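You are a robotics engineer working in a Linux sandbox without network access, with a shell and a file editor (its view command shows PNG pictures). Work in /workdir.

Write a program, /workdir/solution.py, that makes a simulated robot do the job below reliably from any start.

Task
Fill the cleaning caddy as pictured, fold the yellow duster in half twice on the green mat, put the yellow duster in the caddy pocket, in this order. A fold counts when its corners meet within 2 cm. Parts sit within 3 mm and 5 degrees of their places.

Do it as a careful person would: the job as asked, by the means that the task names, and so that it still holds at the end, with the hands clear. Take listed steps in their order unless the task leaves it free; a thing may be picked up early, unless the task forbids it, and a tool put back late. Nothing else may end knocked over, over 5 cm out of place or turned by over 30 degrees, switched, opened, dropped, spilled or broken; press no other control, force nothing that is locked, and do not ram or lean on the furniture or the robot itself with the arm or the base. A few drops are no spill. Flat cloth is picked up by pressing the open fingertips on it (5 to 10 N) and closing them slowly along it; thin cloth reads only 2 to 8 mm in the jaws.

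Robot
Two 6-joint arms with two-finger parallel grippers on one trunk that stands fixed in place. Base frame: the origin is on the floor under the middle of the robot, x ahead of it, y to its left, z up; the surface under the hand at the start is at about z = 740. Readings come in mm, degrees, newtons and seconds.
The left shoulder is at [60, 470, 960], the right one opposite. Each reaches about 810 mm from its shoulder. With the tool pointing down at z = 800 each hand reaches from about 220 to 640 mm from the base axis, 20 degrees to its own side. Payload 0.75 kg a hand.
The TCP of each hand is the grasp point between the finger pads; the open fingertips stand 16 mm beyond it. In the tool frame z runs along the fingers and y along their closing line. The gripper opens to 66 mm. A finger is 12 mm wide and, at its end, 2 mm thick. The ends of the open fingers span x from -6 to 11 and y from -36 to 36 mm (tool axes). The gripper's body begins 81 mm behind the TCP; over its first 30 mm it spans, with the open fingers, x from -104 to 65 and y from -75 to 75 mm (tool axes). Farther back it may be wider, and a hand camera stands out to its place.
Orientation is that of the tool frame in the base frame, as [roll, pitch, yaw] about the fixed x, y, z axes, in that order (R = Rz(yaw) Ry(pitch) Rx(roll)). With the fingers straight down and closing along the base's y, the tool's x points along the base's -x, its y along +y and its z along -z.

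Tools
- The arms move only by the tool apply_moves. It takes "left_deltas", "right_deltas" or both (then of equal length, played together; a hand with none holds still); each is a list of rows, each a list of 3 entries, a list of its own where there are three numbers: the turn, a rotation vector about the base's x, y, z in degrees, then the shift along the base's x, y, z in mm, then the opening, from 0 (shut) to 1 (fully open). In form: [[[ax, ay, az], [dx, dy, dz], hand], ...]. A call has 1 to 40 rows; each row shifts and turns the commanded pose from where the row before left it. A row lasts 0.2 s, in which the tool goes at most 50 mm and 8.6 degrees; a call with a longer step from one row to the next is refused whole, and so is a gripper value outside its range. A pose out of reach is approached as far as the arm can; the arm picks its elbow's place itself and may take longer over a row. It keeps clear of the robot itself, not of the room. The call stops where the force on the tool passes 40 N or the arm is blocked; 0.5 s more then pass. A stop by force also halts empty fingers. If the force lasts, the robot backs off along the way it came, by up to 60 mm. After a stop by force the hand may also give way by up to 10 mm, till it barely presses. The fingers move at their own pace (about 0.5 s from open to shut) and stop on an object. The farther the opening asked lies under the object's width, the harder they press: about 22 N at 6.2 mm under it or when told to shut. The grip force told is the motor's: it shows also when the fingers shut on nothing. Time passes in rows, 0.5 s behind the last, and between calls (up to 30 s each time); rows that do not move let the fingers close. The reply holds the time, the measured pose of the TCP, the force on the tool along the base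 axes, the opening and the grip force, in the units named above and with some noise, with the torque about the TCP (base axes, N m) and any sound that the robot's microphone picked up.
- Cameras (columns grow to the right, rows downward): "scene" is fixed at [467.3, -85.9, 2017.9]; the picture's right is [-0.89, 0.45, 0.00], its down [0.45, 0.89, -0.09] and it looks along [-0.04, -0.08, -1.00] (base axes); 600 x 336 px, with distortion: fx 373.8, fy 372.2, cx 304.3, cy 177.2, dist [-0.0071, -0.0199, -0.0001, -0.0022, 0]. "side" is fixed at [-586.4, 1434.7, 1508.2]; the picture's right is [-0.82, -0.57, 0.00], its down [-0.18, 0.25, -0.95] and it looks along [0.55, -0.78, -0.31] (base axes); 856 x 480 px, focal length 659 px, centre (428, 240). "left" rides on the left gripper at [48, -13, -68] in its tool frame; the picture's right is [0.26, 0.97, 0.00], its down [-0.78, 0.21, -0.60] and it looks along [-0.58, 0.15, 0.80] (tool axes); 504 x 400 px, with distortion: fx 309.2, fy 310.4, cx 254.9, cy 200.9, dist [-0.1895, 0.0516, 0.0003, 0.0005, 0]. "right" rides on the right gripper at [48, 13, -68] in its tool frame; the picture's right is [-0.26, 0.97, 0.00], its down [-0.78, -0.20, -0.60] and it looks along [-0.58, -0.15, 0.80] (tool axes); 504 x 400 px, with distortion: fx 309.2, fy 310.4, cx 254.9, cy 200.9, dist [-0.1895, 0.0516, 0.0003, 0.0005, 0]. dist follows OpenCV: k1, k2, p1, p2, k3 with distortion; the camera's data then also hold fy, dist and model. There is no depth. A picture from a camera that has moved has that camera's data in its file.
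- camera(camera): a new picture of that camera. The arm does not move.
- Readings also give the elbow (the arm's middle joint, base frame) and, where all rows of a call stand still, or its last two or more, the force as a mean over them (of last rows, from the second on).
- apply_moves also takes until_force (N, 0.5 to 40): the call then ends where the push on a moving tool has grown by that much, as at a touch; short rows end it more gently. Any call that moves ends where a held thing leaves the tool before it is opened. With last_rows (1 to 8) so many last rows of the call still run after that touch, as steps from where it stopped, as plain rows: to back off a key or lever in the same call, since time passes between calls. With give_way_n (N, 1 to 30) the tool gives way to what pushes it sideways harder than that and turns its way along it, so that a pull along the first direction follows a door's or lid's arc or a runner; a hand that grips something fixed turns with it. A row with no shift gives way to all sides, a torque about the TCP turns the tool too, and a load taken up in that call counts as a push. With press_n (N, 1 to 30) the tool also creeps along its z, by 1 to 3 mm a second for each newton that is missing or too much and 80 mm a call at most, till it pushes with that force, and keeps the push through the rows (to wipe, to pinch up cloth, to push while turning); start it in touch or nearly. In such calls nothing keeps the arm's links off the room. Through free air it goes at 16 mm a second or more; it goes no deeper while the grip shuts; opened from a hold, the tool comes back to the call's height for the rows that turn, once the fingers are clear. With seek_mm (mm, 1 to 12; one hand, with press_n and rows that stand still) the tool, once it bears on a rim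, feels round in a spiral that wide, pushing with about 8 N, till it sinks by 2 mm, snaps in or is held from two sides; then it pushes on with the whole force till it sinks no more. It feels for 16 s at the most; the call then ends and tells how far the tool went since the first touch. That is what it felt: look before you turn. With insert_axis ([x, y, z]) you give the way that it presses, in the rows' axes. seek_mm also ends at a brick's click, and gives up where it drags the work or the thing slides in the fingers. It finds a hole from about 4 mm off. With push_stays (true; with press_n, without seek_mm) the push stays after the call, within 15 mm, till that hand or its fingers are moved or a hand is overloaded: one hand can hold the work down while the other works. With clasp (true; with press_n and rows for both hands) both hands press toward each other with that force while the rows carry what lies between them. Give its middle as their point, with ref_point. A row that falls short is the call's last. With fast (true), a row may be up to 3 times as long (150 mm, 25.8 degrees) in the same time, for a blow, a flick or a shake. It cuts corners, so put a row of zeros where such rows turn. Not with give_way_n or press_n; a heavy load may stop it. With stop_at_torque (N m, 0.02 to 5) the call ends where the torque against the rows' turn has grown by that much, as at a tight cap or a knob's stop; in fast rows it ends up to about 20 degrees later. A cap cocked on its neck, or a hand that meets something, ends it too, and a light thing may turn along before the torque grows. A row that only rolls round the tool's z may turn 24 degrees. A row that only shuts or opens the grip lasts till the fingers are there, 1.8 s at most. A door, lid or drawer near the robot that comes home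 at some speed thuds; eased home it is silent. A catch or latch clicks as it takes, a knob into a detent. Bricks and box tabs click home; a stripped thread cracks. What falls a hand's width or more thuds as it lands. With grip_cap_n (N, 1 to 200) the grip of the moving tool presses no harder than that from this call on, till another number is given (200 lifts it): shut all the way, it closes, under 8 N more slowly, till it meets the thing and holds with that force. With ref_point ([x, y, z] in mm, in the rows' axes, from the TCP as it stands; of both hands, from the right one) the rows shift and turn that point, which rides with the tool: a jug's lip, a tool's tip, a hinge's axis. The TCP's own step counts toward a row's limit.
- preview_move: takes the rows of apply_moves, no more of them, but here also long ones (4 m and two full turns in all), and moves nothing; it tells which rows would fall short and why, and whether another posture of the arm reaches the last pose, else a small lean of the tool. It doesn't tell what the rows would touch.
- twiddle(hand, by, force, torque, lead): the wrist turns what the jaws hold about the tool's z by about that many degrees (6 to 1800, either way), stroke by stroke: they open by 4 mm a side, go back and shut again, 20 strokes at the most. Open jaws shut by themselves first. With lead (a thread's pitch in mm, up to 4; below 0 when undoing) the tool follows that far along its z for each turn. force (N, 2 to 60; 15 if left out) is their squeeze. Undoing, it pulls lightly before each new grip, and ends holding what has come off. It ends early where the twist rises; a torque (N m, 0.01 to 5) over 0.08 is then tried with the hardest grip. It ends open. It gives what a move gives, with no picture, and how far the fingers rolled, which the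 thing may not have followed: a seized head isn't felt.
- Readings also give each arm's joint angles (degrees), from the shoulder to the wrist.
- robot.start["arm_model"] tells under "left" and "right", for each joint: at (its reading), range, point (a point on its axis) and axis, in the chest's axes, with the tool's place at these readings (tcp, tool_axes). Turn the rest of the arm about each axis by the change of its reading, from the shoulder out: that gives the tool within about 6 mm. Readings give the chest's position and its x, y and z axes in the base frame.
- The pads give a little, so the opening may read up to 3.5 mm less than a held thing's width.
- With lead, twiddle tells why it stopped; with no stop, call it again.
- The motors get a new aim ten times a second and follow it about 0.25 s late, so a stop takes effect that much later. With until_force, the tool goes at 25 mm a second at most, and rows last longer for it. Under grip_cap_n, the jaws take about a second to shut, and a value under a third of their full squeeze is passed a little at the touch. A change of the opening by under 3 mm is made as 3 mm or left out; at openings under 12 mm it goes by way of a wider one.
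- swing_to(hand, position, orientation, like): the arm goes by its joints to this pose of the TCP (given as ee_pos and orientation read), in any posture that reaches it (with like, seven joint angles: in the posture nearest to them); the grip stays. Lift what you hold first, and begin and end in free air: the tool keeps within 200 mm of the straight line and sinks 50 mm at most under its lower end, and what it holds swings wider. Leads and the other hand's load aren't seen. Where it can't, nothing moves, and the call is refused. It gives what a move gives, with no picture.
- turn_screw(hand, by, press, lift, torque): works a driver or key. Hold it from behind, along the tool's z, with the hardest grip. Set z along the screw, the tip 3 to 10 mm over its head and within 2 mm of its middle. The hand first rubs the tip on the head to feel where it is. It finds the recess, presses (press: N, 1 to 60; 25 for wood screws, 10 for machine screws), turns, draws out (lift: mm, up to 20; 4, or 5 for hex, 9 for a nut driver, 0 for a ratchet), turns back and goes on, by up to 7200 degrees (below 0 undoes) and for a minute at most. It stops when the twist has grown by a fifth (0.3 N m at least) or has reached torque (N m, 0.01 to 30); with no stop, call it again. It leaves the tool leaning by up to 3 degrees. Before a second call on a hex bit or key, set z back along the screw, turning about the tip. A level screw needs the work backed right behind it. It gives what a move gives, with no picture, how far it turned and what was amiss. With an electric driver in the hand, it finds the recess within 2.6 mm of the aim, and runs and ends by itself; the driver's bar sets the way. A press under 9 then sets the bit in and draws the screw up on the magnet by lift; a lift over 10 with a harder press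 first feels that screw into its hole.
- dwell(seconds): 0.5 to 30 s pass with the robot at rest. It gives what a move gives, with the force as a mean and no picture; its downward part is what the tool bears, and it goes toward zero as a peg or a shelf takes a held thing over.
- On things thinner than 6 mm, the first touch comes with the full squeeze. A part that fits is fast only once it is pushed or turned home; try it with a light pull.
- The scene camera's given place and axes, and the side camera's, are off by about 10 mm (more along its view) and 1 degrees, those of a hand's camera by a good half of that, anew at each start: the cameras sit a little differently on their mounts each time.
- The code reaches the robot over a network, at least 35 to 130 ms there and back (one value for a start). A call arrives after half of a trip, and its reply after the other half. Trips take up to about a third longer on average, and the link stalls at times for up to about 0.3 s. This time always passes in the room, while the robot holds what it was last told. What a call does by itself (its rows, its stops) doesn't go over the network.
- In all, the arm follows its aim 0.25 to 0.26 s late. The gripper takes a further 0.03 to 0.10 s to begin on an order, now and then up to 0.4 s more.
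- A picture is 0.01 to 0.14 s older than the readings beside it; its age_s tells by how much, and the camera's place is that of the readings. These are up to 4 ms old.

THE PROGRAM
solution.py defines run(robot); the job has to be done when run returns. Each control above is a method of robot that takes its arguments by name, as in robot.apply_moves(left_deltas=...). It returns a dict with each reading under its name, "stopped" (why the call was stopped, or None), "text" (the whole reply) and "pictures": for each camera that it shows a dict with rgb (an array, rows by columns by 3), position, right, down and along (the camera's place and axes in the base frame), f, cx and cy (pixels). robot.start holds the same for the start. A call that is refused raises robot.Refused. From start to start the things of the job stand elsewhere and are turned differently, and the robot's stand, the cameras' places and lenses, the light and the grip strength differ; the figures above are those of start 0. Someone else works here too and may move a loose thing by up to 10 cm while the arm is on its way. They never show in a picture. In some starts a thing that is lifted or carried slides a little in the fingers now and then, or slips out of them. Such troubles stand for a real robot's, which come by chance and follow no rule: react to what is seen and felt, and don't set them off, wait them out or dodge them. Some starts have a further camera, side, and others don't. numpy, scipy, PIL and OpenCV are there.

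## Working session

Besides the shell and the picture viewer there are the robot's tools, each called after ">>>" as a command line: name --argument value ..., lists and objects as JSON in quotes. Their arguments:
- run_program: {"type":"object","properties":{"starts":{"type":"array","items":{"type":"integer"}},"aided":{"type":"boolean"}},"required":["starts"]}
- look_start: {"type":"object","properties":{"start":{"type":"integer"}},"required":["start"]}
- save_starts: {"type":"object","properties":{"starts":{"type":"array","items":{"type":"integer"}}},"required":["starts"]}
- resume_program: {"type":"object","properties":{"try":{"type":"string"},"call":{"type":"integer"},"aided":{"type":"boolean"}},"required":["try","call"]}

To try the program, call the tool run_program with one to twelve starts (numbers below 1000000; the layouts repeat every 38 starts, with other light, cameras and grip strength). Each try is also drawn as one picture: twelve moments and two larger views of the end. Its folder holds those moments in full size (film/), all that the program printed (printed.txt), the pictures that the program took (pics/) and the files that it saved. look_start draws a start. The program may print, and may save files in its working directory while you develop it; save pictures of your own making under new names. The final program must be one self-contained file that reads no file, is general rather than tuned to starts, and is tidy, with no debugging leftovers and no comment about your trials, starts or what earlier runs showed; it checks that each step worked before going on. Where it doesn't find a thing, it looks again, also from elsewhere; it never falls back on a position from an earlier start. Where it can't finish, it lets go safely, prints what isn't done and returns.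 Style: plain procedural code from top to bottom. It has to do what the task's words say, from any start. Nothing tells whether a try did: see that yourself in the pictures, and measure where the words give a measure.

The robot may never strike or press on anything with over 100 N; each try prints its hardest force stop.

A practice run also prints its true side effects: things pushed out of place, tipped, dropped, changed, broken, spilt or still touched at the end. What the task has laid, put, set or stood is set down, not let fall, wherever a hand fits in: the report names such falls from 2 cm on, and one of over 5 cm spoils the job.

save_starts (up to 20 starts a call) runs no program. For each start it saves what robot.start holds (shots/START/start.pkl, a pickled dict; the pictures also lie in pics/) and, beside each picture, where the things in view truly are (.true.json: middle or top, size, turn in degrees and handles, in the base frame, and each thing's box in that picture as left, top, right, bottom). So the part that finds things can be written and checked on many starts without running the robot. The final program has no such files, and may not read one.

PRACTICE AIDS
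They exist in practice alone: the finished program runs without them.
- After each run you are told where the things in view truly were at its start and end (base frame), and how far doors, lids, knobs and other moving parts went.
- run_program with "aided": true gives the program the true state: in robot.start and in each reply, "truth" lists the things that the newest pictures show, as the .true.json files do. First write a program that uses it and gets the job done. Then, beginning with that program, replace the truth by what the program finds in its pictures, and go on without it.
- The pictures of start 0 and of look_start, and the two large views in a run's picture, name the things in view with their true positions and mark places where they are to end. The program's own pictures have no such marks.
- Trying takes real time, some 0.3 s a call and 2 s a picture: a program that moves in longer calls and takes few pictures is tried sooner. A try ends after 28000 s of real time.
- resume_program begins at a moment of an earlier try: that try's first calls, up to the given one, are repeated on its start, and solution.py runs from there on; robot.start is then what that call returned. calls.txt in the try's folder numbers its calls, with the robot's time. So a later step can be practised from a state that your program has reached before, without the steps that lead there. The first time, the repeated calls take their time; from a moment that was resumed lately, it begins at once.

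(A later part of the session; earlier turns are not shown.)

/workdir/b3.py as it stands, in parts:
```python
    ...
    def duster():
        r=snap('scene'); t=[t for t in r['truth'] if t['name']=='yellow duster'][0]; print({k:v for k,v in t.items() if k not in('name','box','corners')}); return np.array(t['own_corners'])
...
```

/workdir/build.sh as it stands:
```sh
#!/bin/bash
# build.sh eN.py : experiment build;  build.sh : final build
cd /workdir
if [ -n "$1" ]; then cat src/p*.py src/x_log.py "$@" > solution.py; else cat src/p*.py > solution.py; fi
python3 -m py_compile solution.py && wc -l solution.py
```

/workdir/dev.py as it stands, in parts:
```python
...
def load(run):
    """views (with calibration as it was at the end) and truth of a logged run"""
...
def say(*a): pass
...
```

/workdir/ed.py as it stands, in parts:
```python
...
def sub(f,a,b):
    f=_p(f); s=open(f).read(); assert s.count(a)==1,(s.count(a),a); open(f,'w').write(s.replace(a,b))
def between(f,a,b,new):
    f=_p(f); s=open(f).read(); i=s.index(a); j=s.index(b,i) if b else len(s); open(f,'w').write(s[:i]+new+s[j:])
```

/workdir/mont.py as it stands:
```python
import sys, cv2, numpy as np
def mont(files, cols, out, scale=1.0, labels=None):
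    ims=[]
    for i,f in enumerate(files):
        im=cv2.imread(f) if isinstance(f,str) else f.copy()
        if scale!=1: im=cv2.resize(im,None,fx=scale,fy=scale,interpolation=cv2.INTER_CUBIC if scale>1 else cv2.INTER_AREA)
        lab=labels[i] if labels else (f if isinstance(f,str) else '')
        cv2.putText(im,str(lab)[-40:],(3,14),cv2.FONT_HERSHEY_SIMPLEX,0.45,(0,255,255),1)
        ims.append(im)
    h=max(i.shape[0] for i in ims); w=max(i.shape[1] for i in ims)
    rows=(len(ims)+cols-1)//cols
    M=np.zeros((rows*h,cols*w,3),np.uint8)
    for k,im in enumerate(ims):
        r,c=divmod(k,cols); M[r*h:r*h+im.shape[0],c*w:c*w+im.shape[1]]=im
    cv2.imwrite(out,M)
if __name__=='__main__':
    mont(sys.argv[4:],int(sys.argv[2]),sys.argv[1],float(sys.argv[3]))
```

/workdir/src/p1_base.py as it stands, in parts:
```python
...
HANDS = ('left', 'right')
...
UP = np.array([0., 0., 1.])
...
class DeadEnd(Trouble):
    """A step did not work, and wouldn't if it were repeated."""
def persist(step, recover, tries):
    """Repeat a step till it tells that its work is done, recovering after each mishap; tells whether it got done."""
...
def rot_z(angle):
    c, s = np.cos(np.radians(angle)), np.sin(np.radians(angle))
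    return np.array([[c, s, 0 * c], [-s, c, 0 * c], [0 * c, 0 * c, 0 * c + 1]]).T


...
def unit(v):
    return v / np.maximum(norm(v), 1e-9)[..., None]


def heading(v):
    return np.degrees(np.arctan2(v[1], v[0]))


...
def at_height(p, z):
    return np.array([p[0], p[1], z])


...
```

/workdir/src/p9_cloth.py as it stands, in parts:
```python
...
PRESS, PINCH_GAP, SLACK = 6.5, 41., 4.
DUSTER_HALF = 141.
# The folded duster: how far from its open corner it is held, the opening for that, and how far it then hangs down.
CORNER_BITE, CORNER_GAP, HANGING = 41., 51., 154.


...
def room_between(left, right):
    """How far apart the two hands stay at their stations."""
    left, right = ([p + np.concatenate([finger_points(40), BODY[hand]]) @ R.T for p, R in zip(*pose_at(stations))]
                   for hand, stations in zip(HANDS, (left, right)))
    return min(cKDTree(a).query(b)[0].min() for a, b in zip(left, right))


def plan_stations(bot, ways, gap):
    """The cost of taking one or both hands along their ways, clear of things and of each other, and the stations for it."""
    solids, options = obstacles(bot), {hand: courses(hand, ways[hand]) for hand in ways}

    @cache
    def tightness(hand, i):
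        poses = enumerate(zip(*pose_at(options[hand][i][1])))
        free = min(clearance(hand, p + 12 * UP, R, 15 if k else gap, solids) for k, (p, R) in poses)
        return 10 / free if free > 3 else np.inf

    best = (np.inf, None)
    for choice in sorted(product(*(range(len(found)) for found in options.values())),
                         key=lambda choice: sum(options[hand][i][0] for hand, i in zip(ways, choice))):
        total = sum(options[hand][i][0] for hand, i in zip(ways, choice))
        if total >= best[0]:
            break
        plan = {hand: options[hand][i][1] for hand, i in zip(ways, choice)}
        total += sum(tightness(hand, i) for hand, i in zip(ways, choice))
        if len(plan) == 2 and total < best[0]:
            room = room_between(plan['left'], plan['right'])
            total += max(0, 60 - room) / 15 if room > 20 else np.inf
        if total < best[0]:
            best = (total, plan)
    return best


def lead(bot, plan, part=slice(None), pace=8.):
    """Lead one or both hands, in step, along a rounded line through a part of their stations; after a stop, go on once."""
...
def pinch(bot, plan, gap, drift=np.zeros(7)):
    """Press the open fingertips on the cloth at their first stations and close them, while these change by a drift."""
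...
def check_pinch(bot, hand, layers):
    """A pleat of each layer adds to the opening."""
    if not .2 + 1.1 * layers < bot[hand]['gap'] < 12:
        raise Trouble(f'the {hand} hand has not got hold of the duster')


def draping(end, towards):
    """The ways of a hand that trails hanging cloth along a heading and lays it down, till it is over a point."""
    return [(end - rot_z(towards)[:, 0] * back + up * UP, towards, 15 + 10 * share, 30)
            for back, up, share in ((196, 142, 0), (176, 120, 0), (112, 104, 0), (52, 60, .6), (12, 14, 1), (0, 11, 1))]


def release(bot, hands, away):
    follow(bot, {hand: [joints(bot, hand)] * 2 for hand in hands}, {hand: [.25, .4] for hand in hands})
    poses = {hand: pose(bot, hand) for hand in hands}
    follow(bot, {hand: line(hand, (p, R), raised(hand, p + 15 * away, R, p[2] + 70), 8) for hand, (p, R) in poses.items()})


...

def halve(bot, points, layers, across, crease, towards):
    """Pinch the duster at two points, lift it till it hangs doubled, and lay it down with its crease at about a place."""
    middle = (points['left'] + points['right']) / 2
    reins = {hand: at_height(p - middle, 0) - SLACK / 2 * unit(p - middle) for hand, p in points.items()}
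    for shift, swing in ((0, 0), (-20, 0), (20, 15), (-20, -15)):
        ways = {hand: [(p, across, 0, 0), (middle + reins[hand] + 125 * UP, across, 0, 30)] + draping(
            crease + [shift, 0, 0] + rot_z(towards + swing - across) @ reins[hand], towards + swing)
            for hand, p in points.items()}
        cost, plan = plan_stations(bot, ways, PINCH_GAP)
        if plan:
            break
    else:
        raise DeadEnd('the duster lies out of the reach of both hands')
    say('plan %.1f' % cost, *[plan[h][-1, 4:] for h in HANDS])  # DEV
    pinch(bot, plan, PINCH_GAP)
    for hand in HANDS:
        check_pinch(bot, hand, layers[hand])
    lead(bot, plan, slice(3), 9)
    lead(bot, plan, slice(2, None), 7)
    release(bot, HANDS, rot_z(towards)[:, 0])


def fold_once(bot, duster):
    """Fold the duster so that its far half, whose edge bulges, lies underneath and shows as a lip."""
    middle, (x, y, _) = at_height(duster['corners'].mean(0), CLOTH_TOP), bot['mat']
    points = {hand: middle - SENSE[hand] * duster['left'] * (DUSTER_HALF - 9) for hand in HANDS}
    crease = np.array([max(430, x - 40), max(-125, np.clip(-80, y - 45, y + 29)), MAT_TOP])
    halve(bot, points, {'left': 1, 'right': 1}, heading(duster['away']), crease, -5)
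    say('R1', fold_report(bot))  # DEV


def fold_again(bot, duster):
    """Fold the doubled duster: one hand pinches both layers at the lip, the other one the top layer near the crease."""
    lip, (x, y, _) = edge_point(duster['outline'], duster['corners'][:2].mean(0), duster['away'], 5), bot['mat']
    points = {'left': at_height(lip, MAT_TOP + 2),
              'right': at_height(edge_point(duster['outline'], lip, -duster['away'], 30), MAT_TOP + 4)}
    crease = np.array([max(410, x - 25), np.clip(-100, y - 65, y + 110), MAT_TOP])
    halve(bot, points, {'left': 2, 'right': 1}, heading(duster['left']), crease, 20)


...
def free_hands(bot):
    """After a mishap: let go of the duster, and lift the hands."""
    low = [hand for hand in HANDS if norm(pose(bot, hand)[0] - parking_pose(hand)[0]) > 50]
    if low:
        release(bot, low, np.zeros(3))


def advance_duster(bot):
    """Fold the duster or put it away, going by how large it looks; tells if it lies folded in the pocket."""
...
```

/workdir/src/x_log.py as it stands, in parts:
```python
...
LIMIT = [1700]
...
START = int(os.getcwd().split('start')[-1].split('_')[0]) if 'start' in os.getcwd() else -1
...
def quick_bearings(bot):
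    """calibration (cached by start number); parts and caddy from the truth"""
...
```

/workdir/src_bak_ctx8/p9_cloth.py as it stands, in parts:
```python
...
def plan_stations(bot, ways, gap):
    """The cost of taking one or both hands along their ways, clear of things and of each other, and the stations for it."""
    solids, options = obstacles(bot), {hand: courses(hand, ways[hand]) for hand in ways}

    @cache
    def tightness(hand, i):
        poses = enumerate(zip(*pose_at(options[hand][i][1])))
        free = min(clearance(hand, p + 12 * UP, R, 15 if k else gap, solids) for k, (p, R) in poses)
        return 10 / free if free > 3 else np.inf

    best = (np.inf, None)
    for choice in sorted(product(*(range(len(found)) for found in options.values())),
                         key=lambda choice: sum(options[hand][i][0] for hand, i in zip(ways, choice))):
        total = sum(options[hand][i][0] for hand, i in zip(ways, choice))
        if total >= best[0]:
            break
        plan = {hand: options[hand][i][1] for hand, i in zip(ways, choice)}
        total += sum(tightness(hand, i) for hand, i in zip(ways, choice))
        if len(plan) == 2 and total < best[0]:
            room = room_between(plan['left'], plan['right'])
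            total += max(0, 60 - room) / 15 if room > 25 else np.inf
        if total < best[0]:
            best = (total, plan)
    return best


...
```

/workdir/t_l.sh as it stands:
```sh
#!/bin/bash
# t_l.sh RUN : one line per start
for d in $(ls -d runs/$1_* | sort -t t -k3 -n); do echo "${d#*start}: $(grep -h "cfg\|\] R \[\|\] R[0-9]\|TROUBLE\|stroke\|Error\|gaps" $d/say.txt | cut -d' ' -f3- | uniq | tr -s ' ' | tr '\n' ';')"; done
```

```bash
cd /workdir && nproc && cat ed.py && cat t_room.py | head -60 && ls runs | tail -30 && for r in 035 039 042 045 046; do python3 t_set.py $r; done
```

```text
2
import os
def _p(f): return f if os.path.exists(f) else '/workdir/src/'+f
def sub(f,a,b):
    f=_p(f); s=open(f).read(); assert s.count(a)==1,(s.count(a),a); open(f,'w').write(s.replace(a,b))
def between(f,a,b,new):
    f=_p(f); s=open(f).read(); i=s.index(a); j=s.index(b,i) if b else len(s); open(f,'w').write(s[:i]+new+s[j:])
from dev import *
def cloud(h,p,R): return p+np.concatenate([finger_points(3),BODY[h]])@R.T
for run in sorted(glob.glob('runs/046_*')):
    L=pickle.load(open(f'{run}/log.pkl','rb'))
    for i,e in enumerate(L):
        if e['tag']=='yellow duster 2' and e['call']=='apply_moves' and len(e['kw'])==2 and len(e['kw']['left_deltas'])>30 and e['kw']['left_deltas'][5][2]==0:
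            P={}
            for h in HANDS:
                prev=L[i-1]['bot'][h]['aim']; p,R=forward(h,prev); P[h]=[]
                for spin,shift,_ in e['kw'][h+'_deltas']:
                    p=p+shift; R=turn(spin)@R; P[h].append((p,R))
            d=[];w=[]
            for a,b in zip(P['left'],P['right']):
                A,B=cloud('left',*a),cloud('right',*b); dd,j=cKDTree(A).query(B); d.append(dd.min()); k=dd.argmin()
                w.append(((A[j[k]]-a[0])@a[1],(B[k]-b[0])@b[1]))
            k=np.argmin(d)
            print(run[-3:],e['n'],'%.1fs'%(e['clock']-L[i-1]['clock']),np.round(d[::2]).astype(int),w[k][0].round(),w[k][1].round())
            break
044_start22
044_start39
044_start4
044_start7
044_start8
044_start9
045_start0
045_start1
045_start16
045_start19
045_start2
045_start20
045_start22
045_start39
045_start4
045_start7
045_start8
045_start9
046_start152
046_start154
046_start155
046_start157
046_start158
046_start162
046_start163
046_start168
046_start169
046_start170
046_start173
046_start175
035 R2 u [-6.  0.  6.  0.] [2. 1. 0. 2.] v [ 6. -6. -0.  0.] [2. 1. 2. 2.] z [-2. -2.  0.  4.] [11 12 13 13 13 15 15 15 22]
035 R3 u [-6. -4.  7.  3.] [2. 3. 1. 2.] v [  6. -10.   0.   3.] [2. 2. 2. 1.] z [-5. -6.  4.  6.] [16 18 19 20 20 22 24 25 27]
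039 R2 u [-7.  0.  6.  1.] [1. 1. 1. 1.] v [ 6. -7.  1.  1.] [3. 2. 2. 1.] z [-2. -2.  0.  4.] [11 12 13 14 14 15 15 17 17 17 18 25]
039 R3 u [-5. -1.  7. -1.] [3. 3. 2. 3.] v [  6. -11.   3.   2.] [4. 3. 1. 4.] z [-4. -4.  3.  6.] [10 17 18 18 19 19 20 22 24 24 28 28]
042 R2 u [-7.  1.  6. -0.] [2. 1. 1. 1.] v [ 5. -7.  1.  1.] [2. 3. 2. 2.] z [-2. -2.  0.  4.] [11 13 13 14 14 15 15 17 17 21 22 22]
042 R3 u [-5. -1.  8. -2.] [3. 4. 3. 4.] v [  7. -13.   3.   3.] [3. 3. 2. 2.] z [-2. -2.  1.  4.] [19 19 20 22 22 23 24 24 24 24 28 31]
045 R2 u [ 4. -3. -2. -0.] [2. 3. 2. 2.] v [  4.   4.   3. -12.] [1. 1. 2. 1.] z [ 2.  1. -2. -2.] [14 16 16 17 17 17 17 18 18 19 19 26]
045 R3 u [ 8. -4. -1. -2.] [2. 4. 3. 4.] v [  4.   3.   6. -13.] [2. 2. 2. 3.] z [ 8. -1. -5. -3.] [18 19 19 20 20 20 27 31 31 31 33]
046 R2 u [-8. -2.  7.  3.] [3. 5. 1. 4.] v [ 9. -4. -2. -3.] [5. 6. 5. 5.] z [-2. -1. -0.  3.] [12 12 14 16 17 18 21 26 30 41]
046 R3 u [-6. -3.  7.  1.] [5. 5. 4. 6.] v [  7. -10.   1.   2.] [4. 3. 2. 3.] z [-4. -4.  3.  6.] [14 15 19 20 20 24 26 29 37]
```

```bash
cd /workdir && ./t_l.sh 046 && ./t_l.sh 042 && ./t_l.sh 039 && cat src/p3_room.py
```

```text
152: gaps 3.0 2.1;R1 [10 -3] [ 1 -2];gaps 3.6 1.8;R [ 2 10 6] [-6 -6 -6] z749 max 12 overhang 386;gaps 4.5;R3 [-2 6 3] [-8 -5 -5] z761 max 15;R [-2 6 3] [-8 -5 -5] z761 max 15 overhang -11;
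154: gaps 3.1 4.4;R1 [ 7 -2] [-3 -2];gaps 2.0 2.4;TROUBLE the left hand has not got hold of the duster;gaps 4.8 2.0;R [12 18 10] [-20 -18 -16] z749 max 26 overhang 267;gaps 3.7;R3 [13 16 9] [-26 -19 -15] z758 max 29;R [13 16 9] [-26 -19 -15] z758 max 29 overhang -8;
155: TROUBLE stopped in row 8 (right hand): the held thing left the tool; the commanded pose is now the measured one;gaps 2.3 3.3;R1 [ 7 -3] [-2 -2];gaps 4.0 2.0;R [11 19 20] [-14 -14 -23] z747 max 30 overhang 317;gaps 5.3;R3 [1 7 6] [-19 -11 -11] z757 max 19;R [1 7 6] [-19 -11 -11] z757 max 19 overhang 3;
157: gaps 2.3 2.3;R1 [ 8 -3] [ 2 -2];gaps 3.1 2.0;R [ 8 12 6] [-14 -5 -3] z749 max 16 overhang 317;gaps 3.9;R3 [3 9 0] [-15 1 4] z754 max 20;R [3 9 0] [-15 1 4] z754 max 20 overhang -10;
158: gaps 2.9 2.2;R1 [ 7 -3] [-1 -4];gaps 3.0 1.8;R [ 4 11 8] [-10 -3 -4] z749 max 12 overhang 256;gaps 4.2;R3 [ 3 6 -1] [-13 -2 1] z750 max 14;R [ 3 6 -1] [-13 -2 1] z750 max 14 overhang -11;
162: gaps 3.4 2.2;R1 [ 6 -3] [-2 -2];gaps 3.2 1.8;TROUBLE an arm fell short of its goal;R [-9 17 19] [ -8 -35 -36] z746 max 41 overhang 176;gaps 3.6;R3 [ 9 41 48] [-16 8 8] z752 max 49;R [ 9 41 48] [-16 8 8] z752 max 49 overhang 3;
163: gaps 4.4 2.7;R1 [ 9 -3] [ 0 -3];gaps 3.1 2.7;R [ 4 12 6] [-12 -6 -5] z749 max 14 overhang 357;gaps 4.1;R3 [-2 10 -2] [-19 -7 -9] z766 max 24;R [-2 10 -2] [-19 -7 -9] z766 max 24 overhang -14;
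168: TROUBLE the screen wipes pack does not go into its hole;gaps 2.2 2.2;R1 [ 7 -2] [-2 -2];gaps 2.5 2.0;R [11 19 14] [-17 -9 -11] z748 max 21 overhang 365;gaps 4.2;R3 [107 126 116] [-88 -70 -67] z750 max 144;R [107 126 116] [-88 -70 -67] z750 max 144 overhang 33;TROUBLE the duster does not lie neatly in the pocket;
169: gaps 2.0 2.2;R1 [ 6 -3] [-1 -3];gaps 3.5 2.0;R [11 15 11] [-14 -10 -12] z749 max 18 overhang 357;gaps 3.8;R3 [ 8 13 8] [-18 -7 -4] z755 max 20;R [ 8 13 8] [-18 -7 -4] z755 max 20 overhang -12;
170: gaps 2.0 2.2;R1 [ 7 -4] [ 0 -3];gaps 3.1 1.9;TROUBLE an arm fell short of its goal;R [-2 50 60] [-15 -38 -41] z743 max 73 overhang 212;TROUBLE the pocket is out of reach;
173: gaps 5.1 2.3;R1 [ 8 -1] [-2 -1];gaps 3.1 2.0;R [10 15 11] [-14 -7 -9] z749 max 17 overhang 279;gaps 5.1;R3 [ 2 17 7] [-25 -8 -13] z760 max 26;R [ 2 17 7] [-25 -8 -13] z760 max 26 overhang -7;
175: TROUBLE the cleaning cassette box is not where it was;gaps 3.0 3.0;R1 [ 8 -3] [ 1 -3];gaps 3.6 2.0;TROUBLE an arm fell short of its goal;R [-5 36 41] [-12 -42 -43] z746 max 59 overhang 279;gaps 4.6;TROUBLE the duster's lowest layer was not caught;R [ 4 48 56] [-15 -48 -53] z746 max 77 overhang 264;gaps 9.2;TROUBLE the duster's lowest layer was not caught;R [ 7 44 56] [-15 -44 -51] z746 max 76 overhang 256;gaps 4.6;R3 [ 5 37 35] [-13 0 3] z752 max 37;R [ 5 37 35] [-13 0 3] z752 max 37 overhang -0;
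0: cfg 10 3 5;gaps 2.3 2.3;R1 [10 -2] [ 0 -1];stroke [ 5.1 -5.1 -3.6] [-5.5 4.1 4.6];R1 [11 -3] [ 1 -1];gaps 3.8 1.9;R [ 0 -5 4] [-6 8 7] z749 max 15;gaps 5.3;R3 [ 3 -6 6] [-1 16 8] z757 max 19;R [ 3 -6 6] [-1 16 8] z757 max 19;
1: cfg 10 5 8;gaps 3.4 2.8;R1 [17 -2] [ 0 -1];stroke [ 5.2 -3. -3.2] [-6.8 7.9 3.6];R1 [16 -2] [0 0];gaps 3.9 2.5;R [-1 -6 6] [-8 8 4] z749 max 17;gaps 3.6;R3 [ 8 -1 13] [-8 12 7] z752 max 22;R [ 6 -3 11] [-8 12 7] z752 max 22;
2: cfg 0 3 11;gaps 2.0 2.2;R1 [ 8 -2] [-1 -2];gaps 4.6 1.8;R [-4 -6 6] [-10 7 3] z749 max 17;gaps 4.4;R3 [ 2 -11 9] [-7 12 6] z762 max 25;R [ -2 -18 9] [-5 14 9] z752 max 28;
4: cfg 14 3 8;gaps 2.2 2.2;R1 [ 9 -4] [ 2 -3];stroke [ 9.8 -3.3 -3.5] [-4.5 4.1 5.1];R1 [ 8 -3] [ 3 -3];gaps 3.4 3.1;R [-3 -4 3] [-8 2 3] z749 max 13;gaps 4.6;R3 [ 5 -10 11] [-4 11 8] z757 max 23;R [ 2 -14 9] [-2 13 10] z753 max 24;
7: cfg 14 3 11;gaps 2.2 2.2;R1 [ 7 -4] [ 3 -3];stroke [ 9.2 -4.2 -3.8] [-1.9 -0.8 6.5];R1 [ 9 -4] [ 3 -3];gaps 6.8 2.0;R [ -5 -10 6] [ 1 16 3] z748 max 21;gaps 4.8;R3 [ 6 -1 13] [ 9 24 8] z751 max 24;R [ 6 -1 13] [ 9 24 8] z751 max 24;
8: cfg 0 3 8;gaps 3.6 3.6;R1 [ 8 -4] [ 1 -4];gaps 3.1 1.8;R [ 2 -1 5] [-11 0 4] z749 max 15;gaps 4.7;R3 [ -1 -11 3] [-18 2 4] z763 max 27;R [-4 -9 1] [-17 5 4] z753 max 22;
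9: cfg 14 3 5;gaps 2.6 3.2;R1 [ 7 -5] [-1 -3];stroke [ 8.4 -5.6 -3.7] [-2.1 0.7 4.8];R1 [ 7 -4] [-1 -4];gaps 3.8 4.5;R [ 1 -1 6] [-8 3 3] z749 max 13;gaps 5.1;R3 [-1 -7 4] [-8 11 5] z755 max 19;R [ -6 -11 0] [-7 11 5] z750 max 19;
16: cfg 10 5 11;gaps 2.2 2.2;R1 [ 8 -1] [-1 -2];stroke [ 6.1 -4.8 -2.8] [-6.2 4.1 4. ];R1 [ 8 -2] [-2 -2];gaps 2.8 2.0;R [-4 -7 4] [-9 4 2] z749 max 14;gaps 3.4;TROUBLE the duster's lowest layer was not caught;R [ 3 -12 4] [-9 5 2] z756 max 20;
19: cfg 0 3 5;gaps 2.2 2.2;R1 [16 0] [3 0];gaps 3.2 8.6;R [ 0 -7 5] [-13 8 2] z749 max 22;gaps 3.5;R3 [ 5 -6 11] [-3 19 5] z751 max 24;R [ 3 -8 9] [-2 20 6] z750 max 24;
20: cfg 10 3 11;gaps 4.7 2.3;R1 [ 8 -3] [ 2 -3];stroke [ 7.1 -4.1 -3.6] [-1.6 0.2 3.1];R1 [ 9 -4] [ 3 -3];gaps 6.1 2.0;R [-1 -1 5] [-5 7 8] z749 max 14;gaps 3.8;R3 [ 7 -7 12] [-3 10 8] z759 max 22;R [ 5 -9 12] [-1 11 9] z757 max 23;
22: cfg 10 3 8;gaps 3.5 2.2;R1 [ 8 -5] [ 4 -5];stroke [ 7.2 -3.7 -2.6] [-2.5 2. 5. ];R1 [ 9 -6] [ 6 -4];gaps 4.5 1.9;R [-1 -2 5] [-4 8 6] z749 max 11;gaps 4.6;R3 [ -2 -13 4] [-3 10 7] z758 max 20;R [ -5 -20 3] [-3 11 7] z752 max 24;
39: cfg 10 5 5;gaps 2.2 2.2;R1 [ 9 -3] [ 1 -2];stroke [ 6.4 -5.4 -3.5] [-7.5 6.7 5.9];R1 [ 9 -3] [ 1 -2];gaps 3.3 1.9;R [-1 -4 5] [-17 5 2] z748 max 22;gaps 4.4;R3 [ 4 -11 8] [-22 0 5] z765 max 31;R [ 1 -20 8] [-21 2 5] z757 max 31;
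0: cfg 41 25;gaps 4.9 2.3;gaps 4.6 2.3;R [ 2 -8 2] [-15 8 5] z749 max 25;gaps 5.3;R [22 9 19] [-15 5 3] z756 max 28;
1: cfg 36 42;gaps 2.5 2.5;gaps 5.9 3.4;R [-2 -7 4] [-8 9 6] z749 max 17;gaps 3.6;TROUBLE the duster's lowest layer was not caught;R [-4 -7 7] [-5 16 10] z755 max 22;
2: cfg 46 25;gaps 2.2 2.2;gaps 3.3 2.0;R [-1 -7 4] [-11 2 2] z749 max 14;gaps 4.2;R [ 2 -8 9] [-7 3 2] z759 max 19;
4: cfg 41 42;gaps 3.6 2.2;gaps 3.1 1.9;R [-1 -3 6] [-4 4 4] z749 max 11;gaps 4.6;R [ 2 -2 6] [0 9 5] z753 max 10;
7: cfg 46 25;gaps 2.2 2.2;gaps 3.3 4.2;R [-4 -4 6] [-4 5 5] z749 max 13;gaps 4.6;R [ -2 -12 4] [-6 7 7] z759 max 20;
9: cfg 36 42;gaps 3.8 2.2;gaps 3.5 3.8;R [-1 -5 4] [-12 5 4] z749 max 17;gaps 4.5;R [-1 -8 4] [-11 12 5] z754 max 24;
13: cfg 41 42;gaps 2.0 2.2;gaps 5.4 1.9;R [-1 -6 4] [-6 8 4] z749 max 15;gaps 4.2;R [ 0 -8 6] [ 3 15 8] z753 max 18;
15: cfg 46 42;gaps 2.1 2.9;gaps 2.9 1.8;R [-1 -5 5] [-14 4 2] z749 max 18;gaps 4.4;R [ -4 -18 2] [-9 10 5] z757 max 24;
16: cfg 36 25;gaps 2.2 2.2;gaps 3.1 2.0;R [ -5 -10 3] [-7 7 3] z749 max 15;gaps 2.8;TROUBLE the duster's lowest layer was not caught;R [ -8 -10 6] [-4 11 2] z756 max 18;
19: cfg 46 42;gaps 2.2 2.2;gaps 3.4 1.8;R [ 0 -2 2] [-11 4 5] z749 max 17;gaps 4.8;R [ -5 -23 4] [-6 11 9] z758 max 28;
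20: cfg 36 25;gaps 4.5 3.1;gaps 3.8 2.0;R [-2 -8 2] [-9 4 2] z749 max 14;gaps 4.1;TROUBLE the duster's lowest layer was not caught;R [-4 -8 7] [-5 10 5] z755 max 19;
22: cfg 41 25;gaps 4.2 5.1;gaps 3.4 1.8;R [-3 -5 4] [-6 6 4] z749 max 12;gaps 3.5;R [ 0 -12 3] [-4 8 6] z756 max 17;


# ---------------------------------------------------------------- keeping clear of things

def box_points(low, high, spacing):
    axes = [np.linspace(a, b, int(np.ceil((b - a) / spacing)) + 1) for a, b in zip(low, high)]
    points = np.stack(np.meshgrid(*axes), -1).reshape(-1, 3)
    return points[np.any((points == low) | (points == high), 1)]


def finger_points(gap):
    """Points on both fingers, in the tool frame."""
    back = np.array([0., 6, 12, 20, 28, 37, 46, 56, 66, 80])
    low, high = np.maximum(-3.5 - .3 * back, -24), np.minimum(8.5 + .3 * back, 30)
    return np.concatenate([(low + (high - low) * along, side * (gap / 2 + out * (2 + .28 * back)), 16 - back)
                           for side in (-1, 1) for out in (0, 1) for along in (0, .5, 1)], 1).T


def body_points(hand):
    """Points on the gripper's rail, motor and cameras and on the wrist, in the tool frame."""
    camera = CAMERA_AT[hand] + [4, 0, -6]
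    return np.concatenate([box_points([-20, -75, -108], [20, 75, -81], 15), box_points(camera - 14, camera + 14, 14),
                           box_points([-104, -24, -140], [-50, 24, -88], 18),
                           box_points([-30, -32, -230], [30, 32, -110], 32)])


BODY = {hand: body_points(hand) for hand in HANDS}


def solid(centre, half, R=np.eye(3), is_round=False):
    return {'centre': np.array(centre, float), 'half': np.array(half, float), 'R': R, 'round': is_round}


def distance_to(solids, points):
    """How far each point is from the nearest of these boxes and cylinders."""
    flat = np.ascontiguousarray(points.reshape(-1, 3).T)
    least = np.full(flat.shape[1], np.inf)
    for s in solids:
        over = np.abs(s['R'].T @ flat - (s['centre'] @ s['R'])[:, None])
        if s['round']:
            over[0] = np.sqrt(over[0] ** 2 + over[1] ** 2)
        over -= s['half'][:, None]
        least = np.minimum(least, np.sqrt(np.sum(np.maximum(over, 0) ** 2, 0)) + np.minimum(over.max(0), 0))
    return least.reshape(points.shape[:-1])


def furniture(bot):
    """The table, the robot's own stand, the leaflet behind the mat, and the synthesizer's end of the table."""
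    foot, frame = bot['leaflet']
    return [solid([500, 0, TABLE - 500], [2000, 2000, 500]), solid([0, 0, 640], [192, 800, 200]),
            solid(foot + frame @ [146, 0, 96], [84, 212, 153], frame @ rot_y(30)),
            solid(foot + frame @ [20, 1000, 0], [260, 290, 80], frame)]


def clearance(hand, p, R, gap, solids, load=()):
    points = np.concatenate([finger_points(gap), BODY[hand], np.reshape(load, (-1, 3))])
    return distance_to(solids, p + points @ R.T).min()


def path_clearance(hand, path, gap, solids, load=()):
    points = np.concatenate([finger_points(gap), BODY[hand], np.reshape(load, (-1, 3))])
    return distance_to(solids, np.array([p + points @ R.T for p, R in (forward(hand, q) for q in path)])).min()


def raised(hand, p, R, z):
    """The pose lifted to a height, and drawn towards the shoulder as far as the arm's reach demands."""
    p = at_height(p, max(p[2], z))
    for _ in range(40):
        if inverse(hand, p, R)[2] >= JOINT_LOW[2] - 1:
            break
        p = p + 5 * unit(at_height(SHOULDER[hand], p[2]) - p)
    return p, R


def route(bot, hand, p, R, solids, margin=20., pace=28.):
    """Joint angles that take a hand to a pose: directly if the way is free, else up, over and down."""
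    here, goal, gap, load = pose(bot, hand), (p, R), bot[hand]['gap'], bot[hand]['load']
    margin = min(margin, *(clearance(hand, *end, gap, solids, load) - 1.5 for end in (here, goal)))
    best = (-np.inf, None)
    for z, back in ((0, 0), (880, 0), (920, 0), (960, 0), (1000, 0), (1000, 70), (1060, 70), (1060, 160)):
        first, last = (raised(hand, end[0] + back * unit(at_height(SHOULDER[hand] - end[0], 0)), end[1], z)
                       for end in (here, goal))
        path = arc(hand, inverse(hand, *first), inverse(hand, *last), pace)
        if z:
            path = line(hand, here, first, pace) + path + line(hand, last, goal, pace)
        free = path_clearance(hand, path, gap, solids, load)
        if free > best[0]:
            best = (free, path)
        if free >= margin:
            break
    return best[1]


def unexplored(bot):
    """What the hands keep clear of while they don't know yet what stands on the table."""
    return furniture(bot) + [solid([500, 0, TABLE], [2000, 2000, 115])]


def parking_pose(hand):
    """A pose at a hand's own side, out of the other hand's way and out of the scene camera's view."""
    return SHOULDER[hand] + [210, -SENSE[hand] * 150, 60], tool_frame(-SENSE[hand] * 35)


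def park(bot, hands, solids):
    follow(bot, {hand: route(bot, hand, *parking_pose(hand), solids) for hand in hands})


def viewpoint(hand, target, distance, R):
    """The pose with this turn of the tool at which its camera sees the target just above the open fingertips."""
    return target - R @ (CAMERA_AT[hand] + distance * turn(CAMERA_TURN[hand]) @ unit(np.array([0, -.2, 1]))), R


def viewpoints(hand, target, distances, solids, steepness=.7, count=600, margin=25):
    """Poses within reach and clear of things from which a hand's camera looks down on the target."""
    rng, found = np.random.default_rng(0), []
    for _ in range(count):
        towards = heading(target - SHOULDER[hand]) + rng.uniform(-50, 50)
        R = tool_frame(towards, rng.uniform(-30, 60), rng.uniform(-170, 170))
        p, R = viewpoint(hand, target, rng.uniform(*distances), R)
        if (-unit(target - p - R @ CAMERA_AT[hand])[2] > steepness and joint_room(hand, p, R) > 5
                and clearance(hand, p, R, FULL_OPENING, solids) > margin):
            found.append((p, R))
    return found


def most_varied(hand, poses, count):
    """So many of the poses, as different in their joint angles as can be, in an order that is short to travel."""
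    q = np.array([inverse(hand, *candidate) for candidate in poses]) / [25, 25, 35, 40, 30, 80]
    chosen = [int(np.argmin(q[:, 5]))]
    while len(chosen) < min(count, len(poses)):
        chosen.append(int(np.argmax(norm(q[:, None] - q[chosen]).min(1))))
    return [poses[i] for i in sorted(chosen, key=lambda i: q[i, 5])]


def look_from(bot, hand, p, R, solids):
    path = route(bot, hand, p, R, solids)
    follow(bot, {hand: path + path[-1:] * 2}, {hand: [bot[hand]['grip']]})
    return look(bot, hand)
```

```bash
cd /workdir && cat > /tmp/e.py <<'EOF'
from ed import *
between('p9_cloth.py','def draping(end, towards):','def release(','''def draping(end, towards, leans):
    """The ways of a hand that trails hanging cloth along a heading and lays it down, till it is over a point."""
    return [(end - rot_z(towards)[:, 0] * back + up * UP, towards, leans[0] + (leans[1] - leans[0]) * share, leeway)
            for back, up, share, leeway in CFG['drape']]


''')
between('p9_cloth.py','def halve(bot','def fold_once(','''def halve(bot, points, layers, across, crease, towards, slack, leans):
    """Pinch the duster at two points, lift it till it hangs doubled, and lay it down with its crease at about a place."""
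    middle = (points['left'] + points['right']) / 2
    reins = {hand: at_height(p - middle, 0) - slack / 2 * unit(p - middle) for hand, p in points.items()}
    lifted = middle + CFG['lift'] * UP
    for shift, swing in ((0, 0), (-20, 0), (20, 15), (-20, -15)):
        laying = draping(crease + [shift, 0, 0], towards + swing, leans)
        turning = [(lifted + (laying[0][0] - lifted) * share, across + (towards + swing - across) * share, 0, 30)
                   for share in (0, .25, .5, .75)]
        ways = {hand: [(p, across, 0, 0)] + [(point + rot_z(ahead - across) @ reins[hand], ahead, *leaning)
                                             for point, ahead, *leaning in turning + laying] for hand, p in points.items()}
        cost, plan = plan_stations(bot, ways, PINCH_GAP)
        if plan:
            break
    else:
        raise DeadEnd('the duster lies out of the reach of both hands')
    say('plan %.1f room %.0f' % (cost, room_between(plan['left'], plan['right'])), *[plan[h][-1, 5:] for h in HANDS], *[plan[h][:, 4].astype(int) for h in HANDS])  # DEV
    pinch(bot, plan, PINCH_GAP)
    for hand in HANDS:
        check_pinch(bot, hand, layers[hand])
    lead(bot, plan, slice(6), 9)
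    lead(bot, plan, slice(5, None), 7)
    release(bot, HANDS, rot_z(towards)[:, 0])


''')
sub('p9_cloth.py',"heading(duster['away']), crease, -5)","heading(duster['away']), crease, -5, SLACK, CFG['leans1'])")
sub('p9_cloth.py',"heading(duster['left']), crease, 20)","heading(duster['left']), crease, 20, CFG['slack2'], CFG['leans2'])")
sub('p9_cloth.py',"DUSTER_HALF = 141.\n","""DUSTER_HALF = 141.
CFG = {'lift': 145, 'slack2': 0, 'leans1': (15, 25), 'leans2': (15, 25),  # DEV
       'drape': ((196, 150, 0, 30), (176, 120, 0, 30), (112, 104, 0, 30), (52, 60, .6, 30), (12, 14, 1, 30), (0, 11, 1, 30))}  # DEV
""")
sub('p9_cloth.py',"if room > 20 else np.inf","if room > 25 else np.inf")
EOF
PYTHONPATH=. python3 /tmp/e.py
cat > e30.py <<'EOF'


def experiment(bot):
    LIMIT[0] = 400
    k = STARTS.index(START) % 3
    if k >= 1:
        CFG['leans2'] = (50, 25)
        CFG['drape'] = ((196, 150, 0, 15), (176, 120, 0, 15), (112, 104, .2, 20), (52, 60, .8, 30), (12, 14, 1, 30), (0, 11, 1, 30))
    if k == 2:
        CFG['leans1'] = (-15, 25)
    quick_bearings(bot)
    say('cfg', k)
    persist(lambda: advance_duster(bot), lambda: free_hands(bot), 5)


STARTS = [154, 155, 162, 168, 170, 175, 0, 1, 7, 19, 22, 9]
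EOF
./build.sh e30.py; cat dev.py | head -80
```

```text
2221 solution.py
"""offline helpers: exec the src parts into one namespace"""
import glob,pickle,json,sys,numpy as np,cv2
np.set_printoptions(precision=2,suppress=True,linewidth=200)
for f in sorted(glob.glob('/workdir/src/p*.py')): exec(compile(open(f).read(),f,'exec'),globals())
from mont import mont
def fakebot():
    return {'gains':{},**{h:dict(errors=0*ERROR_SPREAD,gap=66.) for h in HANDS}}
def bgr(v): return np.clip(v['rgb'][...,::-1],0,255).astype(np.uint8).copy()
def dots(im,uv,col=(0,0,255),s=1,r=1):
    for u in np.asarray(uv).reshape(-1,2):
        if np.all(np.abs(u)<3000): cv2.circle(im,(int(round((u[0]+.5)*s*16-8)),int(round((u[1]+.5)*s*16-8))),int(r*16),col,-1,cv2.LINE_AA,4)
    return im
def shot(s,cam='scene'):
    st=pickle.load(open(f'/workdir/shots/{s}/start.pkl','rb'))
    T={}
    for c in ('scene','left','right','side'):
        try:
            for t in json.load(open(f'/workdir/shots/{s}/pics/000_{c}.true.json'))['things']: T[t['name']]=t
        except FileNotFoundError: pass
    return (view_of(fakebot(),cam,st['pictures'][cam]) if cam in st['pictures'] else None),T
def load(run):
    """views (with calibration as it was at the end) and truth of a logged run"""
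    L=pickle.load(open(f'/workdir/runs/{run}/log.pkl','rb')); bot=fakebot(); V=[]; T={}
    for e in L:
        if 'bot' in e:
            for h in HANDS: bot[h]['errors']=np.r_[e['bot'][h]['errors'],np.zeros(5)][:17]
            bot['mat']=e['mat']
    for e in L:
        for t in e['reply'].get('truth',[]): T.setdefault(t['name'],t)
        if e['call']=='camera':
            c=e['kw']['camera']
            for h in HANDS: bot[h]['gap']=float(e['bot'][h]['gap'])
            v=view_of(bot,c,e['reply']['pictures'][c]); v['tag']=e['tag']; v['n']=e['n']; v['truth']={t['name']:t for t in e['reply'].get('truth',[])}; V.append(v)
    return bot,V,T,L
def load8(s):
    """run 008 recalibrated with the present code (cached)"""
    import os
    bot,V,T,L=load(f'008_start{s}'); f=f'/workdir/v/cal8_{s}.pkl'
    if not os.path.exists(f):
        calibrate(bot,[v for v in V if v['tag']=='mat'],bot['mat']); pickle.dump(bot,open(f,'wb'))
    bot=pickle.load(open(f,'rb')); bot['gains']={}
    for v in V:
        if v['camera'] in HANDS: place_camera(v,bot[v['camera']]['errors'])
    return bot,V,T
NAMES=['contact spray can','key polish bottle','swab tube','key brush','head cleaner bottle','fader grease pot','dust blower','cleaning cassette box','screen wipes pack']
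def to_cal(bot,T,c):
    """truth point -> calibrated frame"""
    return at_height(bot['mat'],0)+rot_z(bot['mat'][2])@(np.array(c,float)-at_height(T['green mat']['top'],0))
def views9(run,tags=None):
    """views of a logged run with the state at the time"""
    L=pickle.load(open(f'/workdir/runs/{run}/log.pkl','rb')); V=[]; last=None
    for e in L:
        if e['call']=='camera' and (tags is None or e['tag'].startswith(tags)):
            bot=pickle.loads(e['state']); c=e['kw']['camera']
            v=view_of(bot,c,e['reply']['pictures'][c]); v.update(tag=e['tag'],n=e['n'],bot=bot,truth={t['name']:t for t in e['reply'].get('truth',[])}); V.append(v)
    return V
def say(*a): pass
def truth_off(*a): return ''
TAG=['']
def truth_of(*a): return ''
def tip_of(bot, hand):
    p, R = pose(bot, hand)
    return p + R @ fingertip(R)
```

```bash
cd /workdir && cat > t_plan.py <<'EOF'
from dev import *
import dev, time
class Stop(Exception): pass
def _pinch(bot,plan,gap,drift=None): raise Stop
def _say(*a): print('    ',*a)
dev.pinch=_pinch; dev.say=_say
def states(run):
    import os
    f=f'{run}/cloth_states.pkl'
    if os.path.exists(f): return pickle.load(open(f,'rb'))
    L=pickle.load(open(f'{run}/log.pkl','rb')); out={}
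    for e in L:
        if e['tag'].startswith('yellow duster') and e['tag'][-1] not in out: out[e['tag'][-1]]=pickle.loads(e['state'])
    pickle.dump(out,open(f,'wb')); return out
if __name__=='__main__':
  exec(sys.argv[2])
  for run in sorted(glob.glob(f'runs/{sys.argv[1]}_*')):
    S=states(run); print(run, S['1']['mat'].round())
    for k,f in (('1',fold_once),('2',fold_again)):
        if k in S:
            t=time.time()
            try: f(S[k],S[k]['duster'])
            except Stop: pass
            except Trouble as e: print('    ',k,e)
EOF
time python3 t_plan.py 046 "CFG['leans2'] = (50, 25);CFG['drape'] = ((196, 150, 0, 15), (176, 120, 0, 15), (112, 104, .2, 20), (52, 60, .8, 30), (12, 14, 1, 30), (0, 11, 1, 30));CFG['leans1'] = (-15, 25)"
```

```text
runs/046_start152 [ 412. -186.   -0.]
     plan 5.7 room 86 [21.  0.] [  0. 180.] [  0 -10   0   0   0 -15 -15  -7  17   5   0] [  0   0   0   0   0 -15 -15  -7  17  25  25]
     plan 9.7 room 28 [27.  0.] [0. 0.] [ 0  5  0  0  0 50 50 45 30 25 25] [ 0  0  0  0  0 50 50 40 30 20 20]
runs/046_start154 [505. -34.  -0.]
     plan 4.3 room 56 [6. 0.] [  0. 180.] [  0   0   0   0   0 -15 -15  -7  12  -5  -5] [  0   0   0   0   0 -15 -15  -7  17  25  25]
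     plan 9.8 room 48 [39.  0.] [0. 0.] [ 0  0  0  0  0 50 50 45 30 20 15] [ 0  0  0  0  0 40 40 30 20  5  5]
runs/046_start155 [457. -88.   0.]
     plan 4.0 room 56 [6. 0.] [  0. 180.] [  0   0   0   0   0 -15 -15  -7  17   5   0] [  0   0   0   0   0 -15 -15  -7  17  25  25]
     plan 9.5 room 27 [27.  0.] [0. 0.] [ 0  0  0  0  0 50 50 45 30 20 15] [ 0  0  0  0  0 45 45 35 30 15 15]
runs/046_start157 [459. -34.   0.]
     plan 3.9 room 56 [6. 0.] [  0. 180.] [  0   0   0   0   0 -15 -15  -7  17   5   0] [  0   0   0   0   0 -15 -15  -7  17  25  25]
     plan 9.6 room 29 [27.  0.] [0. 0.] [ 0  0  0  0  0 50 50 45 30 20 15] [ 0  0  0  0  0 45 45 35 30 15 15]
runs/046_start158 [457.  13.   0.]
     plan 3.8 room 56 [6. 0.] [  0. 180.] [  0   0   0   0   0 -15 -15  -7  17  15  10] [  0   0   0   0   0 -15 -15  -7  17  25  25]
     plan 9.7 room 27 [27.  0.] [0. 0.] [ 0  0  0  0  0 50 50 45 30 25 25] [ 0  0  0  0  0 40 40 30 25 10  5]
runs/046_start162 [468.   5.  -1.]
     plan 3.9 room 56 [6. 0.] [  0. 180.] [  0   0   0   0   0 -15 -15  -7  17  15  10] [  0   0   0   0   0 -15 -15  -7  17  25  25]
     plan 9.5 room 29 [27.  0.] [0. 0.] [ 0  0  0  0  0 50 50 45 30 25 25] [ 0  0  0  0  0 40 40 30 20 10  5]
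runs/046_start163 [458. -36.   0.]
     plan 4.7 room 91 [0. 0.] [0. 0.] [  0   0   0   0   0 -15 -15  -7  12   0   0] [ 0  0  0  0  0  0  0 -2 17 25 25]
     plan 9.6 room 26 [27.  0.] [0. 0.] [ 0  0  0  0  0 50 50 45 30 20 15] [ 0  0  0  0  0 45 45 35 30 15 15]
runs/046_start168 [ 512. -134.    0.]
     plan 6.0 room 86 [21.  0.] [  0. 180.] [  0 -10   0   0   0 -15 -15  -7  12   0  -5] [  0   0   0   0   0 -15 -15  -7  17  25  25]
     plan 9.9 room 49 [39.  0.] [0. 0.] [ 0  0  0  0  0 50 50 45 30 15 15] [ 0  0  0  0  0 35 35 30 20  5  5]
runs/046_start169 [505. -39.  -0.]
     plan 5.2 room 91 [0. 0.] [0. 0.] [  0  -5   0   0   0 -15 -15  -7   7  -5  -5] [ 0  0  0  0  0  0  0 -7 17 25 25]
     plan 9.8 room 48 [39.  0.] [0. 0.] [ 0  0  0  0  0 50 50 45 30 20 15] [ 0  0  0  0  0 40 40 30 20  5  5]
runs/046_start170 [461. -32.   0.]
     plan 4.0 room 56 [6. 0.] [  0. 180.] [  0   0   0   0   0 -15 -15  -7  17   5   5] [  0   0   0   0   0 -15 -15  -7  17  25  25]
     plan 9.5 room 29 [27.  0.] [0. 0.] [ 0  0  0  0  0 50 50 45 30 20 15] [ 0  0  0  0  0 45 45 35 30 15 15]
runs/046_start173 [462. -83.   0.]
     plan 4.1 room 61 [9. 0.] [  0. 180.] [  0   0   0   0   0 -15 -15  -7  17   5   5] [  0   0   0   0   0 -15 -15  -7  17  25  25]
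     plan 9.6 room 29 [27.  0.] [0. 0.] [ 0  0  0  0  0 50 50 45 30 20 15] [ 0  0  0  0  0 45 45 35 30 15 15]
runs/046_start175 [414. -34.   0.]
     plan 3.8 room 56 [6. 0.] [  0. 180.] [  0   0   0   0   0 -15 -15  -7  17   5   0] [  0   0   0   0   0 -15 -15  -7  17  25  25]
     plan 9.2 room 28 [27.  0.] [0. 0.] [ 0  0  0  0  0 50 50 45 30 25 25] [ 0  0  0  0  0 50 50 40 30 20 20]
real	1m20.855s
user	1m2.218s
sys	0m18.434s
```

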